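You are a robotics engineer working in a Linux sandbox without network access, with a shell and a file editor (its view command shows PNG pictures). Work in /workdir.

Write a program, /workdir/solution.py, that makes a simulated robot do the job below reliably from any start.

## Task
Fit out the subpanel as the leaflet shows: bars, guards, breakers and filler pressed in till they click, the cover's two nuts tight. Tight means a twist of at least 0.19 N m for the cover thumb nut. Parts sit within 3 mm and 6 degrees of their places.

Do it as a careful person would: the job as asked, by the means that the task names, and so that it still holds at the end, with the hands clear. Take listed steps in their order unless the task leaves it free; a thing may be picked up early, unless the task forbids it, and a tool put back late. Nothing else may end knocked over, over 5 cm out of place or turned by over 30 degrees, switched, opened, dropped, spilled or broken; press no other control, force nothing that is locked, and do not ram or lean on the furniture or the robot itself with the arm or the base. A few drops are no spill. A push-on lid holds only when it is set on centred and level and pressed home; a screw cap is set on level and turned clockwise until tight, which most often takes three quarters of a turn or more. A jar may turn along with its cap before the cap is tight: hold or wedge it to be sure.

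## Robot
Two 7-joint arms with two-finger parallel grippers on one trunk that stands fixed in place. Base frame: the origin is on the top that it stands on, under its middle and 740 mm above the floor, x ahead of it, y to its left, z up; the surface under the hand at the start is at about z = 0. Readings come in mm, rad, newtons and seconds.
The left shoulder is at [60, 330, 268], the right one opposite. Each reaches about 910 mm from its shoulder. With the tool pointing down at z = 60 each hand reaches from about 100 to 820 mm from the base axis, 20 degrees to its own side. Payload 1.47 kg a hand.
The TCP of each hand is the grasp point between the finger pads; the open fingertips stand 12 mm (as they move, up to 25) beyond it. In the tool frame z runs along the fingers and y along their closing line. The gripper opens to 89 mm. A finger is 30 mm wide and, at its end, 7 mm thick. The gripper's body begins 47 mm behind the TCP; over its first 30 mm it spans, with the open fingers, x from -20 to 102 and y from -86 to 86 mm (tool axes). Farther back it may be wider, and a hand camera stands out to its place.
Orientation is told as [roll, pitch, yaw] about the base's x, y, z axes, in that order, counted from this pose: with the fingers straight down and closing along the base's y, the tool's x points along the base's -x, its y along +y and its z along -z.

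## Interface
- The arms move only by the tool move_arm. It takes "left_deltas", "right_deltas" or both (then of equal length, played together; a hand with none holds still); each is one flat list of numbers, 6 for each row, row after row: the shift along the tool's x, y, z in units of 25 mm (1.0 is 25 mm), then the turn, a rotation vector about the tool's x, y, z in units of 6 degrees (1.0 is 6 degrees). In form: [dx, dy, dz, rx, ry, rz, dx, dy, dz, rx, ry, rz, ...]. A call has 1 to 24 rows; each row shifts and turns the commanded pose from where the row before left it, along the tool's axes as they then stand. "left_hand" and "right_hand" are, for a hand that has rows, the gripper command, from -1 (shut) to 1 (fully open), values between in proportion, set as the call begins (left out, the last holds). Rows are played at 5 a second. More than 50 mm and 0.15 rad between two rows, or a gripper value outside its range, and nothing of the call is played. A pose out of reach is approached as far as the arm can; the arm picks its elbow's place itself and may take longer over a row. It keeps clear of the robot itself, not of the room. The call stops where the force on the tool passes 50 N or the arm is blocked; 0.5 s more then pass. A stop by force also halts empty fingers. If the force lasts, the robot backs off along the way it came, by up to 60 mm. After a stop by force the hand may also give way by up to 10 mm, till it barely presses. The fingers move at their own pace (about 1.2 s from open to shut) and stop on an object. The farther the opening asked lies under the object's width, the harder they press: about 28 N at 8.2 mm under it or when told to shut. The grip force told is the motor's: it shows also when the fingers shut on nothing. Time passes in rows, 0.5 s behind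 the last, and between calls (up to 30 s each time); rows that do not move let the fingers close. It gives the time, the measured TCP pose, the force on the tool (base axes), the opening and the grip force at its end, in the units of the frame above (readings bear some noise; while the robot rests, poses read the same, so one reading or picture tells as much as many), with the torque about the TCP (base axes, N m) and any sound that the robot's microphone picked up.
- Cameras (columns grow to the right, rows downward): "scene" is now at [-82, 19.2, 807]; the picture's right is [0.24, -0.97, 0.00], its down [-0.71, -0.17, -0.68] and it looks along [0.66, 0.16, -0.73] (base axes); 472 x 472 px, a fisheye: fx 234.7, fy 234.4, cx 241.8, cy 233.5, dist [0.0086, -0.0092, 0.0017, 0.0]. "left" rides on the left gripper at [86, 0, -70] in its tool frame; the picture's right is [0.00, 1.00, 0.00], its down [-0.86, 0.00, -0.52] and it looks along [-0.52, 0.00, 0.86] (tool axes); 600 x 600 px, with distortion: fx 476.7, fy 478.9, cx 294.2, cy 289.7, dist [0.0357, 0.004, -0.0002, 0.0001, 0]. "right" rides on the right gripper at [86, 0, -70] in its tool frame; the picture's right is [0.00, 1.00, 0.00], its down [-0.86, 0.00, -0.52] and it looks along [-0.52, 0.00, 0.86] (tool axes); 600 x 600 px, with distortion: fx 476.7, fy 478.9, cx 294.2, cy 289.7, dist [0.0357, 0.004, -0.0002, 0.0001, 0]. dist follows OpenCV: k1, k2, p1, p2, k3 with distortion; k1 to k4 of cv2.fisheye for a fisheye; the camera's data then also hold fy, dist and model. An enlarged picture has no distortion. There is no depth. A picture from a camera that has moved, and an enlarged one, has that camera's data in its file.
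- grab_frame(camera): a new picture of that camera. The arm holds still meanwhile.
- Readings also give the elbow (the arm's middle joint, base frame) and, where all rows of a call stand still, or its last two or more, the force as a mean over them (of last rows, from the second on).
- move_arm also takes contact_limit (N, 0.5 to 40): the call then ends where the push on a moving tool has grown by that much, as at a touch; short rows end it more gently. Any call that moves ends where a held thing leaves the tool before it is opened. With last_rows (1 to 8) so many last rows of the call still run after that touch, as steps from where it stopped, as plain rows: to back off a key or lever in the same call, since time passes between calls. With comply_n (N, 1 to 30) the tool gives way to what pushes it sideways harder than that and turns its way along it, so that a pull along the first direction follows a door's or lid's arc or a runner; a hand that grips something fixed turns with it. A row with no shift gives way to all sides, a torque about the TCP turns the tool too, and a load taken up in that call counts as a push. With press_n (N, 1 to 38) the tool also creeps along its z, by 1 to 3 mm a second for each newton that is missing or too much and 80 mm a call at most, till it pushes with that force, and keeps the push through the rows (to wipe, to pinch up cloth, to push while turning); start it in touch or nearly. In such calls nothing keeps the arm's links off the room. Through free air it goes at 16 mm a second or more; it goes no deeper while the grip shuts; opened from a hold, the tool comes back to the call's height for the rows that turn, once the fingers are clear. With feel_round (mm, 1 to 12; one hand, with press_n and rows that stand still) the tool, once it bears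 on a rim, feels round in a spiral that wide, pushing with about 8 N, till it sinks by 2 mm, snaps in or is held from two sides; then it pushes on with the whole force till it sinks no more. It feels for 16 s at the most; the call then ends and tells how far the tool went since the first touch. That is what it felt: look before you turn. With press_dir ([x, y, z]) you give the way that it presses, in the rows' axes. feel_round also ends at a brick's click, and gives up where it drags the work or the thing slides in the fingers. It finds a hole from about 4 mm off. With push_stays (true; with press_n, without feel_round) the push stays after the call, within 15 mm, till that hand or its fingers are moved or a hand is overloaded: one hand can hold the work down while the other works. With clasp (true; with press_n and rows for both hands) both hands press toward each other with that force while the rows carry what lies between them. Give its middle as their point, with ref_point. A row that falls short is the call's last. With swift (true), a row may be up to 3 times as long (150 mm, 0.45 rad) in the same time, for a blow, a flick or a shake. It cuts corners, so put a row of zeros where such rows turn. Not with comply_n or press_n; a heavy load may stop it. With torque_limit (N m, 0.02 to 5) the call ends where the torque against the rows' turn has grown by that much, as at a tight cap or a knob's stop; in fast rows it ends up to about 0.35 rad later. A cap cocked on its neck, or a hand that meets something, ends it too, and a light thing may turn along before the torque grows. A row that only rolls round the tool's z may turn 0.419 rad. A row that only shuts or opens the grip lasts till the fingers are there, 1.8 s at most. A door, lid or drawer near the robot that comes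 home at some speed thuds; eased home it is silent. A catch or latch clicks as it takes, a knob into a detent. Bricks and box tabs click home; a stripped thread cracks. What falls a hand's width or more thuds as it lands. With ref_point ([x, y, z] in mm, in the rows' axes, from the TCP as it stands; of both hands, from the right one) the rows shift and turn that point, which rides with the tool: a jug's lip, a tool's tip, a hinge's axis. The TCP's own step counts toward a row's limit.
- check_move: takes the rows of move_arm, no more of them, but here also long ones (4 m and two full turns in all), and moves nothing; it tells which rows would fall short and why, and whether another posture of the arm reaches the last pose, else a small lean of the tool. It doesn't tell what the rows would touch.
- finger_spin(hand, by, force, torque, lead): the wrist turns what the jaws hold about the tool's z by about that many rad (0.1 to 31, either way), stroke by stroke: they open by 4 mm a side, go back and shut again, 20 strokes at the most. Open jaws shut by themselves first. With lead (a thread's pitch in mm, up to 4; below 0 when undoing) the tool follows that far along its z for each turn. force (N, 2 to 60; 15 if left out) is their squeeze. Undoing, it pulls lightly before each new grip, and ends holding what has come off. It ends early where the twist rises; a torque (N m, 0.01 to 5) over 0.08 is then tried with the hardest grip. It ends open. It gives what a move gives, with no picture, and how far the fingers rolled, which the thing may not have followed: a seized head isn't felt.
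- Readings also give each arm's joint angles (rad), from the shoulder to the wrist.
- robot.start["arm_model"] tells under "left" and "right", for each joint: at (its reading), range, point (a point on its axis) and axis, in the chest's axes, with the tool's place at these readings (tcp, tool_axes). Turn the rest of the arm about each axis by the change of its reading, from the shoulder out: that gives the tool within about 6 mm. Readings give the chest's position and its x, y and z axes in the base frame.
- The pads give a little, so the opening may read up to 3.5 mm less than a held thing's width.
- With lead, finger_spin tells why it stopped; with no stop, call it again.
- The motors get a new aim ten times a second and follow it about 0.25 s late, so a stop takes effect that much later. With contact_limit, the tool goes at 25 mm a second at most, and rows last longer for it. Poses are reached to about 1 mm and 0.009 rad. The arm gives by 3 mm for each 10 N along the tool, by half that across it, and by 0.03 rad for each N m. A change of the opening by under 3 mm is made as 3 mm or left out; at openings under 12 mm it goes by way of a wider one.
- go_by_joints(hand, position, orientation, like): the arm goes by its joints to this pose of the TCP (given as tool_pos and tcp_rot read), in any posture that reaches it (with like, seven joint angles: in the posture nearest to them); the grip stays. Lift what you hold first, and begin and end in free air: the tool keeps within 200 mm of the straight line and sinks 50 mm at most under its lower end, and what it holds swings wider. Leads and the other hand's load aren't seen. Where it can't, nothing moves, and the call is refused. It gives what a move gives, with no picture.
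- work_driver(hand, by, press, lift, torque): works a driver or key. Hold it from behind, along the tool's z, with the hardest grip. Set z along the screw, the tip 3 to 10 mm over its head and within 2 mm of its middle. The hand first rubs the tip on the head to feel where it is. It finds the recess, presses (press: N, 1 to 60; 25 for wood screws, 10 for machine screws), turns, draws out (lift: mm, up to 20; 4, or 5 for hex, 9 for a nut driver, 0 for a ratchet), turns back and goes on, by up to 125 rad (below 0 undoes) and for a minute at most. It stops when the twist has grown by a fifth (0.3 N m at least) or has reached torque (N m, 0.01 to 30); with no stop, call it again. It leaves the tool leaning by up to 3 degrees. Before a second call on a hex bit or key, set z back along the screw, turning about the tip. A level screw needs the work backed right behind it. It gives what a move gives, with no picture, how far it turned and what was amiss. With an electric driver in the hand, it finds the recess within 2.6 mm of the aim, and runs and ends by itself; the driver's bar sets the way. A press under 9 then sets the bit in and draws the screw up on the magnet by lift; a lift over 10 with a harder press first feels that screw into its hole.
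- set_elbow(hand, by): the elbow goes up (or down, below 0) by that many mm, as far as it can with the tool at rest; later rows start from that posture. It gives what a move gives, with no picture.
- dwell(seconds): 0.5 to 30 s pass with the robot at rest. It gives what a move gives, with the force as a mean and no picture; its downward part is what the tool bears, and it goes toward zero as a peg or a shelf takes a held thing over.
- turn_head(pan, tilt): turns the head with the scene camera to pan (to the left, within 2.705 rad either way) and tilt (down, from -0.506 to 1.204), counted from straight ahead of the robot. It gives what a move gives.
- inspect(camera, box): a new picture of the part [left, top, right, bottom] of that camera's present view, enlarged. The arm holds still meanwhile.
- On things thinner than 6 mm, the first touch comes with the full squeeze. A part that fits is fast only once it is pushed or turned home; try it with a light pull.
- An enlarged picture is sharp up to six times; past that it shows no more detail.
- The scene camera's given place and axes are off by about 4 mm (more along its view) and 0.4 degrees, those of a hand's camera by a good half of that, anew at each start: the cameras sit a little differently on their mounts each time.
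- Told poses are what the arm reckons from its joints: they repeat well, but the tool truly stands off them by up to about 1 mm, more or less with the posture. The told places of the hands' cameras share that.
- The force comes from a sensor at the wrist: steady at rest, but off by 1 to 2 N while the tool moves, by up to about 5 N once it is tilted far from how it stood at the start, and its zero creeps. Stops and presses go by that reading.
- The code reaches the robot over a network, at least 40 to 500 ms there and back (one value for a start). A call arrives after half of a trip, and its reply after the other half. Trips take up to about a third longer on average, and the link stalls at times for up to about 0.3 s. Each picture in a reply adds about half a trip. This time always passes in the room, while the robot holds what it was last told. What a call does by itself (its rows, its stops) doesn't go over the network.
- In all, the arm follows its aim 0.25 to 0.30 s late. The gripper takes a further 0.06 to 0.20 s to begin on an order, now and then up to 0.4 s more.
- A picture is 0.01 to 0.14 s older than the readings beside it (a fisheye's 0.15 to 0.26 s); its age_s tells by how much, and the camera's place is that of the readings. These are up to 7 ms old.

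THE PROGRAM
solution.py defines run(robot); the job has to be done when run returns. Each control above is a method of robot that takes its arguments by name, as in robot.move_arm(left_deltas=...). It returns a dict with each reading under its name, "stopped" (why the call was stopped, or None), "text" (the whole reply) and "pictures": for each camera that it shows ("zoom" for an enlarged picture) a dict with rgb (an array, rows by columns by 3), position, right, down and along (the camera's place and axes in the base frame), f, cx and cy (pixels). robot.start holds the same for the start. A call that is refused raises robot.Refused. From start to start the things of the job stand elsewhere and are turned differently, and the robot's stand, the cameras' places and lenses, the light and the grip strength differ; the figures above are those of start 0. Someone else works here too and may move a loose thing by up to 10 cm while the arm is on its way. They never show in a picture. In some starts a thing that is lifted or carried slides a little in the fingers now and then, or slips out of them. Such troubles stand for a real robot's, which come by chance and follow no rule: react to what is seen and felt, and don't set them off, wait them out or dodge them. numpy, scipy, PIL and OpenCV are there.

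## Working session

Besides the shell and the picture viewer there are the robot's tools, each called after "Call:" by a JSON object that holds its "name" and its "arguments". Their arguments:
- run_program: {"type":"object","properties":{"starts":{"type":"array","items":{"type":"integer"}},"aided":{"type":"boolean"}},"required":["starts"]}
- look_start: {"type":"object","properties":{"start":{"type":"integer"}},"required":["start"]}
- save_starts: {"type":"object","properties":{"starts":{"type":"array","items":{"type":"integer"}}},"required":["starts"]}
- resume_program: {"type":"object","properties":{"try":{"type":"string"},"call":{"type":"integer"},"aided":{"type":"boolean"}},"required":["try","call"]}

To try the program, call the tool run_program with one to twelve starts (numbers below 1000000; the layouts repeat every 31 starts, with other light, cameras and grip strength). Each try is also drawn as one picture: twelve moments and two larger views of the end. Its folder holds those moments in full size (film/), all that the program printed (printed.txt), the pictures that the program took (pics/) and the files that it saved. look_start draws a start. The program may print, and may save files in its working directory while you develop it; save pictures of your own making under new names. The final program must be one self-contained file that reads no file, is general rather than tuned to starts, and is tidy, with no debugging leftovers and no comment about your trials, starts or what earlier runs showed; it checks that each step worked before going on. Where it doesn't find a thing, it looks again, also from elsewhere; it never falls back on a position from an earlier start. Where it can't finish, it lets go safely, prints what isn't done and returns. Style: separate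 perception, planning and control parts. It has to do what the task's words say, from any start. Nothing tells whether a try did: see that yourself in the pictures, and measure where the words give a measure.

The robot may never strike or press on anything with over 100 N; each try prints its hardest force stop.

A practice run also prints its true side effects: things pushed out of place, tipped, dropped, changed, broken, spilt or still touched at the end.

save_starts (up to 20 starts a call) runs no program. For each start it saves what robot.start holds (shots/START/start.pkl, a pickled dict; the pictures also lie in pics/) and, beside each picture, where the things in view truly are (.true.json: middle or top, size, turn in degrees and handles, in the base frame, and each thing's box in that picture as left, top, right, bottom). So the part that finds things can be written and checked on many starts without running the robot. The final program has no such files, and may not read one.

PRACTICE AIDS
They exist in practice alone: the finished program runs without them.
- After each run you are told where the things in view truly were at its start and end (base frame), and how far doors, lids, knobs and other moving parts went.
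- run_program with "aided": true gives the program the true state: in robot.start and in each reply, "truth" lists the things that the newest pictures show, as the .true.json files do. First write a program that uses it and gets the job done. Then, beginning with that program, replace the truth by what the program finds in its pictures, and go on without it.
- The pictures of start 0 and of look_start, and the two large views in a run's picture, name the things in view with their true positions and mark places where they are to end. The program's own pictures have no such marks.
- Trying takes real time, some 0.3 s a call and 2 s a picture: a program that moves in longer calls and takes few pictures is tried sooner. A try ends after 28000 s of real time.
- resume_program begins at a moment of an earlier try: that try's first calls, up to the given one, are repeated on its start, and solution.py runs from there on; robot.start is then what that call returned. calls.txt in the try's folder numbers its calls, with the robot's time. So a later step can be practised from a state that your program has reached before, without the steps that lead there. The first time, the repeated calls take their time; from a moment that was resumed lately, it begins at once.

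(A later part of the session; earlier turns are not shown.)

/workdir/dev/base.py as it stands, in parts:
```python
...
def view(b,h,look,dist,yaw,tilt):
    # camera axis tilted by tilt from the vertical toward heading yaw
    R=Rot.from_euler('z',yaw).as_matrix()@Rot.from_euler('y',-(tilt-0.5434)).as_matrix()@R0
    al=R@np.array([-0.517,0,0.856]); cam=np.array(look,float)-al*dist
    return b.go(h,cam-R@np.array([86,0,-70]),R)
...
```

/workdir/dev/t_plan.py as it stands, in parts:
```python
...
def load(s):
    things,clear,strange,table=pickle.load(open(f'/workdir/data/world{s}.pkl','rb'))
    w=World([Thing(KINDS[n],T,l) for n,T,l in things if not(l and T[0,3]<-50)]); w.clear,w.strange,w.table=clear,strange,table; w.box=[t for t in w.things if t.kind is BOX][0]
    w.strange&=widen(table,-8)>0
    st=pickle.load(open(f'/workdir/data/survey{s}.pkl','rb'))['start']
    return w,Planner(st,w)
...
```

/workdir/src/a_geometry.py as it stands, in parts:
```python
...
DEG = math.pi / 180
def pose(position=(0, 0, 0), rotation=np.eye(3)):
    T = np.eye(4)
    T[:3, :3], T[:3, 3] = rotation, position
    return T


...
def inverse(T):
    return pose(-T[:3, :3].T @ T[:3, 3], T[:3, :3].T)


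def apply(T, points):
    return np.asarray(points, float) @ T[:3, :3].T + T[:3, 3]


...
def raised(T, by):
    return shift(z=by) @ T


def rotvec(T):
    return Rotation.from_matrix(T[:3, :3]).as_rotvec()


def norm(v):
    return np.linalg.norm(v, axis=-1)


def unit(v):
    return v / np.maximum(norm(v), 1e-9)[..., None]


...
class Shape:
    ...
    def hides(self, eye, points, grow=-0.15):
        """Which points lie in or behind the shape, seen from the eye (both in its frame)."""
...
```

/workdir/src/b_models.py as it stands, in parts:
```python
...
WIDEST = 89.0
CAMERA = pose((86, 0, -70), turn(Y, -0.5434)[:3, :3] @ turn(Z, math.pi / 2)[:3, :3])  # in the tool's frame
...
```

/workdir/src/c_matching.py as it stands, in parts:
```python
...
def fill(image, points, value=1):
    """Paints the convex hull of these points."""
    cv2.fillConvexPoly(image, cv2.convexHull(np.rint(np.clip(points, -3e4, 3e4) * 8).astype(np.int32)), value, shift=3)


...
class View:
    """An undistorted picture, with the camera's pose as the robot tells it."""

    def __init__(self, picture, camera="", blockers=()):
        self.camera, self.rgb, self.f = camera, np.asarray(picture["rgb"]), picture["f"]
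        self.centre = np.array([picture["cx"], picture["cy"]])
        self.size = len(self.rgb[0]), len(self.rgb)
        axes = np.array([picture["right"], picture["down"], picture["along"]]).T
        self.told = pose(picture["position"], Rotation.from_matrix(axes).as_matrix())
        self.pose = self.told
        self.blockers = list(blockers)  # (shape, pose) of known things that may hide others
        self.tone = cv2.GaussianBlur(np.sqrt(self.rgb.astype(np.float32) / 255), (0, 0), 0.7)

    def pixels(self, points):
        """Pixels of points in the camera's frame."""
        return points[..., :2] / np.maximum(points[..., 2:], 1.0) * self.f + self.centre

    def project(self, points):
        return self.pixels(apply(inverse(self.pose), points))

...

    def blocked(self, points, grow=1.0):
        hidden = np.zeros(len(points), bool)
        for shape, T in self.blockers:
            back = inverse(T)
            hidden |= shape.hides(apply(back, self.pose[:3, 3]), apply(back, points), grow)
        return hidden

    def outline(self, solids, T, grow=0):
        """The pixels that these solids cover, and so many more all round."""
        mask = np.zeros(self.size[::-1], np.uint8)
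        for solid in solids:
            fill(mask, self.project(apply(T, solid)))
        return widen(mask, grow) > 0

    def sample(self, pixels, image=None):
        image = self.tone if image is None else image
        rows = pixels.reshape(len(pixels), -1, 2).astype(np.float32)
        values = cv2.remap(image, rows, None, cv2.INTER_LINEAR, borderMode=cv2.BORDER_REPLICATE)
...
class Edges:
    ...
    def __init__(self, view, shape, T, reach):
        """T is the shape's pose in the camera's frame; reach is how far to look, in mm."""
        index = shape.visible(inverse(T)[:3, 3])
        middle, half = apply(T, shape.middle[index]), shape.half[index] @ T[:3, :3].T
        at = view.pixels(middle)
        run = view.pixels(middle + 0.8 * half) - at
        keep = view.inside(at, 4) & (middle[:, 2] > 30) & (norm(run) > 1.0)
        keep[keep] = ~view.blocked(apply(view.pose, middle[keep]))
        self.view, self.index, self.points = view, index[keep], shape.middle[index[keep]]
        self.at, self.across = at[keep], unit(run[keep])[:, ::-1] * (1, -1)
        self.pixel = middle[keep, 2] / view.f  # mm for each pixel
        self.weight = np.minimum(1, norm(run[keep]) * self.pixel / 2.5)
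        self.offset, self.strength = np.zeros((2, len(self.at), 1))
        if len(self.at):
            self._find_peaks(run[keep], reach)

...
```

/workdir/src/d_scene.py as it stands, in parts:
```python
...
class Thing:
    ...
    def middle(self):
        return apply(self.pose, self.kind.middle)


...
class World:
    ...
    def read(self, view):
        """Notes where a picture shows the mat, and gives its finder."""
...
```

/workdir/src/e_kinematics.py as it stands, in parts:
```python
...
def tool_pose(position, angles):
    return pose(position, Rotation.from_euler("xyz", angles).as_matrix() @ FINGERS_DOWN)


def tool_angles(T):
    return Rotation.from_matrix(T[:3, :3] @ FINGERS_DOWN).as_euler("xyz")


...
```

```bash
cd /workdir; python3 - <<'E'
import re
p='src/c_matching.py'; s=open(p).read()
s=s.replace('''    """An undistorted picture, with the camera's pose as the robot tells it."""

    def __init__(self, picture, camera="", blockers=()):''','''    """An undistorted picture of a hand's camera; mount is the camera's true pose, counted from the told one."""

    def __init__(self, picture, camera="", mount=np.eye(4), blockers=()):''')
s=s.replace('''        self.pose = self.told
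''','''        self.pose, self.tool = self.told @ mount, self.told @ inverse(CAMERA)
''')
s=s.replace('''    def blocked(self, points, grow=1.0):
        hidden = np.zeros(len(points), bool)
        for shape, T in self.blockers:
            back = inverse(T)
            hidden |= shape.hides(apply(back, self.pose[:3, 3]), apply(back, points), grow)
        return hidden
''','''    def blocked(self, points, own=None):
        """Which points lie behind the known things; own: the (shape, pose) that they belong to."""
        hidden = np.zeros(len(points), bool)
        for shape, T in self.blockers:
            if not (own and shape is own[0] and norm(T[:3, 3] - own[1][:3, 3]) < (15 if shape.high[0] < 100 else 100)):
                back = inverse(T)
                hidden |= shape.hides(apply(back, self.pose[:3, 3]), apply(back, points), 0.3)
        return hidden
''')
s=s.replace("keep[keep] = ~view.blocked(apply(view.pose, middle[keep]))","keep[keep] = ~view.blocked(apply(view.pose, middle[keep]), (shape, view.pose @ T))")
s=s.replace('''        for solid in solids:
            fill(mask, self.project(apply(T, solid)))
''','''        for solid in solids:
            corners = apply(inverse(self.pose) @ T, solid)
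            ahead, behind = corners[corners[:, 2] >= 20], corners[corners[:, 2] < 20]
            cuts = behind + (ahead[:, None] - behind) * (20 - behind[:, 2:]) / (ahead[:, None, 2:] - behind[:, 2:])
            if len(ahead):
                fill(mask, self.pixels(np.vstack([ahead, cuts.reshape(-1, 3)])))
''')
open(p,'w').write(s)
E
cat > src/g_control.py <<'E'

# =============================================================================
# Control: one arm's moves, grips and pictures
# =============================================================================


class Setback(Exception):
    """Something went otherwise than planned; the job looks again and tries anew."""


class Arm:
    def __init__(self, robot, side):
        self.robot, self.side = robot, side
        self.mount, self.calibrated = np.eye(4), False
        self.clicked = False
        self._note(robot.start)
        self.aim = self.tool  # the commanded pose, from which the rows of a move count

    def _note(self, reply):
        def reading(name):
            return reply[f"{self.side}_{name}"]
        self.tool = tool_pose(reading("tool_pos"), reading("tcp_rot"))
        self.joints, self.force, self.width = np.array(reading("joint angles")), np.array(reading("ft_force")), reading("width")
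        self.stopped, self.text = reply["stopped"] or "", reply["text"]
        self.clicked |= "snap" in str(reply.get("heard"))

    def _call(self, control, **arguments):
        try:
            self._note(getattr(self.robot, control)(**arguments))
        except self.robot.Refused as refusal:
            raise Setback(f"the robot refused a move: {refusal}") from None

    def _play(self, rows, **options):
        self._call("move_arm", **{f"{self.side}_deltas": [float(value) for row in rows for value in row]}, **options)

    def _rows(self, goal, step, swing=0.1):
        """Rows that lead straight to a pose."""
        change = inverse(self.aim) @ goal
        twist = rotvec(change)
        count = max(1, math.ceil(max(norm(change[:3, 3]) / step, norm(twist) / swing)))
        return [[*Rotation.from_rotvec(-twist * k / count).apply(change[:3, 3] / count / 25), *(twist / count / (6 * DEG))]
                for k in range(count)]

    def _check_arrival(self, goal):
        if self.stopped or norm(self.tool[:3, 3] - goal[:3, 3]) > 15:
            self.aim = self.tool
            raise Setback(f"a move fell short: {self.stopped}")
        self.aim = goal

    def can_reach(self, goal):
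        """Whether the robot would go straight to this pose."""
        try:
            reply = self.robot.check_move(**{f"{self.side}_deltas": np.ravel(self._rows(goal, 100, 0.5)).tolist()})
        except self.robot.Refused:
            return False
        return "every row is in reach" in reply["text"]

    def line(self, goal, step=25.0, touch=None):
        """Goes straight to a pose. With touch, it stops where it meets so many newtons, and tells whether it did."""
        rows = self._rows(goal, step)
        for k in range(0, len(rows), 24):
            self._play(rows[k:k + 24], **({"contact_limit": touch} if touch else {}))
            if self.stopped:
                break
        if touch and "as much as was asked" in self.stopped:
            way = unit(goal[:3, 3] - self.aim[:3, 3])
            self.aim = pose(self.aim[:3, 3] + way * (way @ (self.tool[:3, 3] - self.aim[:3, 3])), goal[:3, :3])
            return True
        self._check_arrival(goal)
        return False

    def rise(self, by, **options):
        return self.line(raised(self.aim, by), **options)

    def swing(self, goal, joints):
        """Goes by the joints to a pose, in the posture nearest to these angles."""
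        self._call("go_by_joints", hand=self.side, position=goal[:3, 3].tolist(), orientation=tool_angles(goal).tolist(), like=joints.tolist())
        self._check_arrival(goal)

    def grip(self, width):
        self._play([[0] * 6], **{f"{self.side}_hand": float(np.clip(2 * width / WIDEST - 1, -1, 1))})

    def press(self, force, seconds, **options):
        """Pushes along the fingers with this force."""
        self._play([[0] * 6] * round(5 * seconds), press_n=force, **options)
        self.aim = self.tool

    def spin(self, by, **options):
        self._call("finger_spin", hand=self.side, by=by, **options)
        self.aim = self.tool

    def picture(self, box=(5, 5, 595, 595)):
        reply = self.robot.inspect(camera=self.side, box=[int(value) for value in box])
        return View(reply["pictures"]["zoom"], self.side, self.mount)
E
python3 - <<'E'
import pickle
d=pickle.load(open('/workdir/data/survey3.pkl','rb'))['start']; print(d['text'][:1500]); print(list(d))
E
grep -n "snap" /workdir/runs/013_start3/printed.txt; sed -n 1,60p /workdir/runs/013_start3/printed.txt | cut -c1-170
```

```text
clock: 0.0
left_tool_pos: [419.2, 271.8, 330.3]
left_tcp_rot: [0.0, 0.0, 0.0]
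left_ft_force: [0.0, 0.0, 0.0]
left_torque: [0.0, 0.0, 0.0]
left_width: 88.8
left_grip_force: 0.1
left_joint angles: [1.253, -0.637, -0.796, 2.108, -0.44, 1.517, -2.55]
left_elbow: [50.0, 479.0, 525.1]
right_tool_pos: [459.8, -55.2, 348.9]
right_tcp_rot: [0.0, 0.0, 0.0]
right_ft_force: [0.0, 0.0, 0.0]
right_torque: [0.0, 0.0, 0.0]
right_width: 88.8
right_grip_force: 0.0
right_joint angles: [0.539, 0.026, 0.065, 1.665, -0.002, 1.452, -2.536]
right_elbow: [110.1, -295.9, 560.0]
chest position: [0.1, 0.0, 267.8]
chest axes: [[1.0, -0.0002, 0.0], [0.0002, 1.0, 0.0], [0.0, 0.0, 1.0]]
head pan, tilt: [0.229, 1.14]
['stopped', 'text', 'clock', 'left_tool_pos', 'left_tcp_rot', 'left_ft_force', 'left_torque', 'left_width', 'left_grip_force', 'left_joint angles', 'left_elbow', 'right_tool_pos', 'right_tcp_rot', 'right_ft_force', 'right_torque', 'right_width', 'right_grip_force', 'right_joint angles', 'right_elbow', 'chest position', 'chest axes', 'head pan, tilt', 'truth', 'arm_model']
29:   >> {'heard': 'snap'}
jump [ True] [-0.   -0.83 -0.    2.41  0.    1.55 -0.  ] dq 0.00 [-0.1   0.3   0.1   2.    0.   -0.59] 3.8
jump [ True] [-0.59 -0.16  0.    2.3   0.    1.   -0.09] dq 0.03 [ 0.6  -0.3   0.4   1.75  0.96 -2.59] 7.6
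grip 30 t=9.4 p=[399.9 559.8 199.9] F=[0.  0.2 0. ] M=[-0.03 -0.01  0.  ] w=29.9 gf=0.1
table t=13.6 p=[400.1 560.4  14.9] F=[-0.2  0.  -0.2] M=[-0.01 -0.02  0.  ] w=29.9 gf=0.1
grip 24 t=16.0 p=[400.2 560.1  39.6] F=[-0.1  0.1 -0.1] M=[-0.02 -0.01  0.  ] w=23.9 gf=0.1
table t=19.2 p=[400.3 560.3  13.9] F=[-0.1  0.1  0. ] M=[-0.02 -0.01  0.  ] w=23.9 gf=0.1
grip 12 t=21.8 p=[399.9 560.1  39. ] F=[-0.2 -0.1 -0.2] M=[ 0.01 -0.03 -0.01] w=12.0 gf=0.1
table t=25.1 p=[400.  560.1  13.8] F=[-0.1  0.   0.1] M=[ 0.01 -0.01  0.01] w=12.0 gf=0.0
grip 0 t=27.6 p=[399.6 560.1  39.2] F=[-0.1  0.1  0.1] M=[-0.02 -0.02  0.  ] w=0.0 gf=21.9
table t=30.9 p=[400.  559.2  13.8] F=[-0.2  0.   0.2] M=[ 0.   -0.02  0.  ] w=0.0 gf=21.2
grip 89 t=36.2 p=[400.3 560.  198.9] F=[ 0.1  0.1 -0.1] M=[-0.02  0.02  0.  ] w=88.8 gf=0.0
REFUSED [False] [[ 1.34 -1.96 -0.03  3.1  -0.14  1.53  0.18]] it found no way there; nothing moved
jump [ True] [ 1.06 -0.56  0.    2.75  0.03  1.01  0.41] dq 0.03 [ 0.84 -0.2  -0.02 -2.64  1.47  1.17] 3.2
jump [ True] [ 0.89 -0.84  0.    2.91  0.06  1.08  1.32] dq 0.03 [ 0.19 -0.29  0.48 -1.61 -1.25 -4.07] 2.5
jump [ True] [ 1.33 -0.83  0.    2.9   0.05  1.06 -1.24] dq 0.00 [-0.06  0.12  0.42 -1.31 -1.62  1.09] 4.3
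jump [ True] [-0.13 -0.03  0.    2.31  0.    0.86 -0.17] dq 0.06 [ 0.5   0.8  -0.1  -2.07 -1.93  3.69] 3.8
grip 40 t=52.6 p=[486.4 385.8 150.1] F=[ 0.1  0.1 -0.2] M=[-0.01  0.01  0.  ] w=40.0 gf=0.1
go [-0.5  -0.2   0.06 -0.07 -2.    3.69]
grip 0 t=56.6 p=[486.5 385.8  29.4] F=[0.  0.1 0.1] M=[-0.02  0.    0.  ] w=22.1 gf=27.9
lift t=58.3 p=[487.2 385.8 149.8] F=[ 0.   0.  -0.2] M=[0. 0. 0.] w=22.1 gf=27.9
jump [ True] [0.93 0.33 0.   1.75 0.   1.05 0.93] dq 0.03 [-0.84 -1.1   0.06  2.    0.01  4.52] 3.6
go [0.06 0.2  0.06 2.   0.01 4.52]
seat z 68.4598944686032
touch t=67.1 p=[ 395.7 -115.4   68.5] F=[-0.3  0.5  0.5] M=[-0.01  0.    0.  ] w=22.1 gf=27.9
 push t=68.2 p=[ 395.8 -115.5   68.4] F=[-1.3  1.7  3.7] M=[0.05 0.02 0.  ] w=22.1 gf=27.9
 push t=69.2 p=[ 395.9 -115.6   68.4] F=[-2.6  3.6  7.3] M=[0.08 0.06 0.  ] w=22.1 gf=27.5
 push t=70.2 p=[ 396.  -115.6   68.3] F=[-4.1  5.6 11.2] M=[ 0.13  0.09 -0.01] w=22.1 gf=27.5
 push t=71.2 p=[ 396.1 -115.7   68.2] F=[-5.3  7.4 15.1] M=[ 0.17  0.14 -0.02] w=22.1 gf=27.7
   >> {'heard': 'snap'}
 push t=72.2 p=[ 395.7 -115.    67.4] F=[-7.4  9.7 18. ] M=[0.26 0.17 0.01] w=22.1 gf=28.1
 push t=73.2 p=[ 395.7 -114.9   67.3] F=[-7.2  9.6 20.7] M=[0.3  0.24 0.08] w=22.1 gf=28.1
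 push t=74.2 p=[ 395.7 -114.9   67.3] F=[-8.6 11.9 24.7] M=[0.26 0.33 0.09] w=22.1 gf=27.8
 push t=75.3 p=[ 395.8 -114.9   67.2] F=[-9.9 13.8 28.3] M=[0.31 0.36 0.05] w=22.1 gf=28.3
 push t=76.3 p=[ 395.8 -115.    67.1] F=[-11.4  15.5  32.1] M=[0.37 0.32 0.04] w=22.1 gf=27.0
 push t=77.3 p=[ 395.8 -115.    67. ] F=[-12.3  16.5  33.9] M=[0.41 0.3  0.02] w=22.1 gf=27.8
relax t=78.8 p=[ 395.8 -114.9   66.9] F=[-7.   9.6 19.3] M=[0.23 0.19 0.01] w=22.1 gf=28.0
grip 30 t=80.5 p=[ 395.8 -115.    67. ] F=[-0.2  0.1  0.1] M=[-0.01 -0.03  0.  ] w=29.7 gf=0.1
450 0 jump [ True] [-0.9   0.1  -0.    2.94  0.   -1.21  0.  ] dq 0.03 [ 0.82  0.2   0.2  -0.49 -0.61 -0.49] 4.5
     every row is in reach
450 45 REFUSED [ True] [[-0.45 -0.15 -0.    2.61 -1.66  1.16  2.43]] it found no way there; nothing moved
450 90 jump [ True] [-0.39  0.36 -0.    1.95 -1.03  1.75  2.43] dq 0.01 [-0.68  0.3  -0.3  -3.7  -3.45 -2.9 ] 5.1
     every row is in reach
450 135 jump [ True] [-0.58  0.88 -0.    1.08 -0.66  2.34  2.52] dq 0.07 [-0.18 -0.   -0.5  -1.28 -0.15  0.43] 2.3
     every row is in reach
450 180 REFUSED [False] [[-0.94  1.06  0.09  0.73 -0.02  2.64 -2.99]] it found no way there; nothing moved
450 -90 jump [ True] [-1.41  0.36  0.    1.95  1.03  1.75 -2.43] dq 0.01 [-0.18  0.7  -0.6   5.3   0.93  2.33] 7.2
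     every row is in reach
550 0 jump [ True] [-0.9   0.29 -0.    2.61 -0.   -1.06  0.  ] dq 0.01 [-0.21  0.43  0.1  -3.5  -1.16 -2.19] 5.0
     every row is in reach
550 45 jump [ True] [-0.57  0.13 -0.    2.28 -1.74  1.08  2.39] dq 0.04 [-0.01  0.03  0.   -0.22  1.8  -0.43] 4.5
     every row is in reach
550 90 jump [ True] [-0.47  0.63 -0.    1.54 -1.1   1.76  2.28] dq 0.03 [-0.11  0.53 -0.6  -0.41  0.32 -3.86] 2.1
     every row is in reach
550 135 REFUSED [False] [[-0.45  1.24 -0.47  0.58 -0.45  2.37  2.17]] it found no way there; nothing moved
550 180 REFUSED [False] [[-0.92  1.17  0.07  0.56 -0.01  2.68 -2.99]] it found no way there; nothing moved
550 -90 jump [ True] [-1.33  0.63  0.    1.54  1.1   1.76 -2.28] dq 0.02 [ 0.49 -0.27  0.   -1.01  0.81 -0.03] 7.0
     every row is in reach
650 0 jump [ True] [-0.9   0.48  0.    2.24 -0.   -0.89  0.  ] dq 0.02 [-0.25  0.06 -0.4  -2.27 -2.82 -0.12] 4.6
     every row is in reach
650 45 jump [ True] [-0.64  0.4  -0.    1.92 -1.74  1.01  2.29] dq 0.05 [-0.25 -0.04 -0.8  -0.22  1.8  -4.43] 4.0
```

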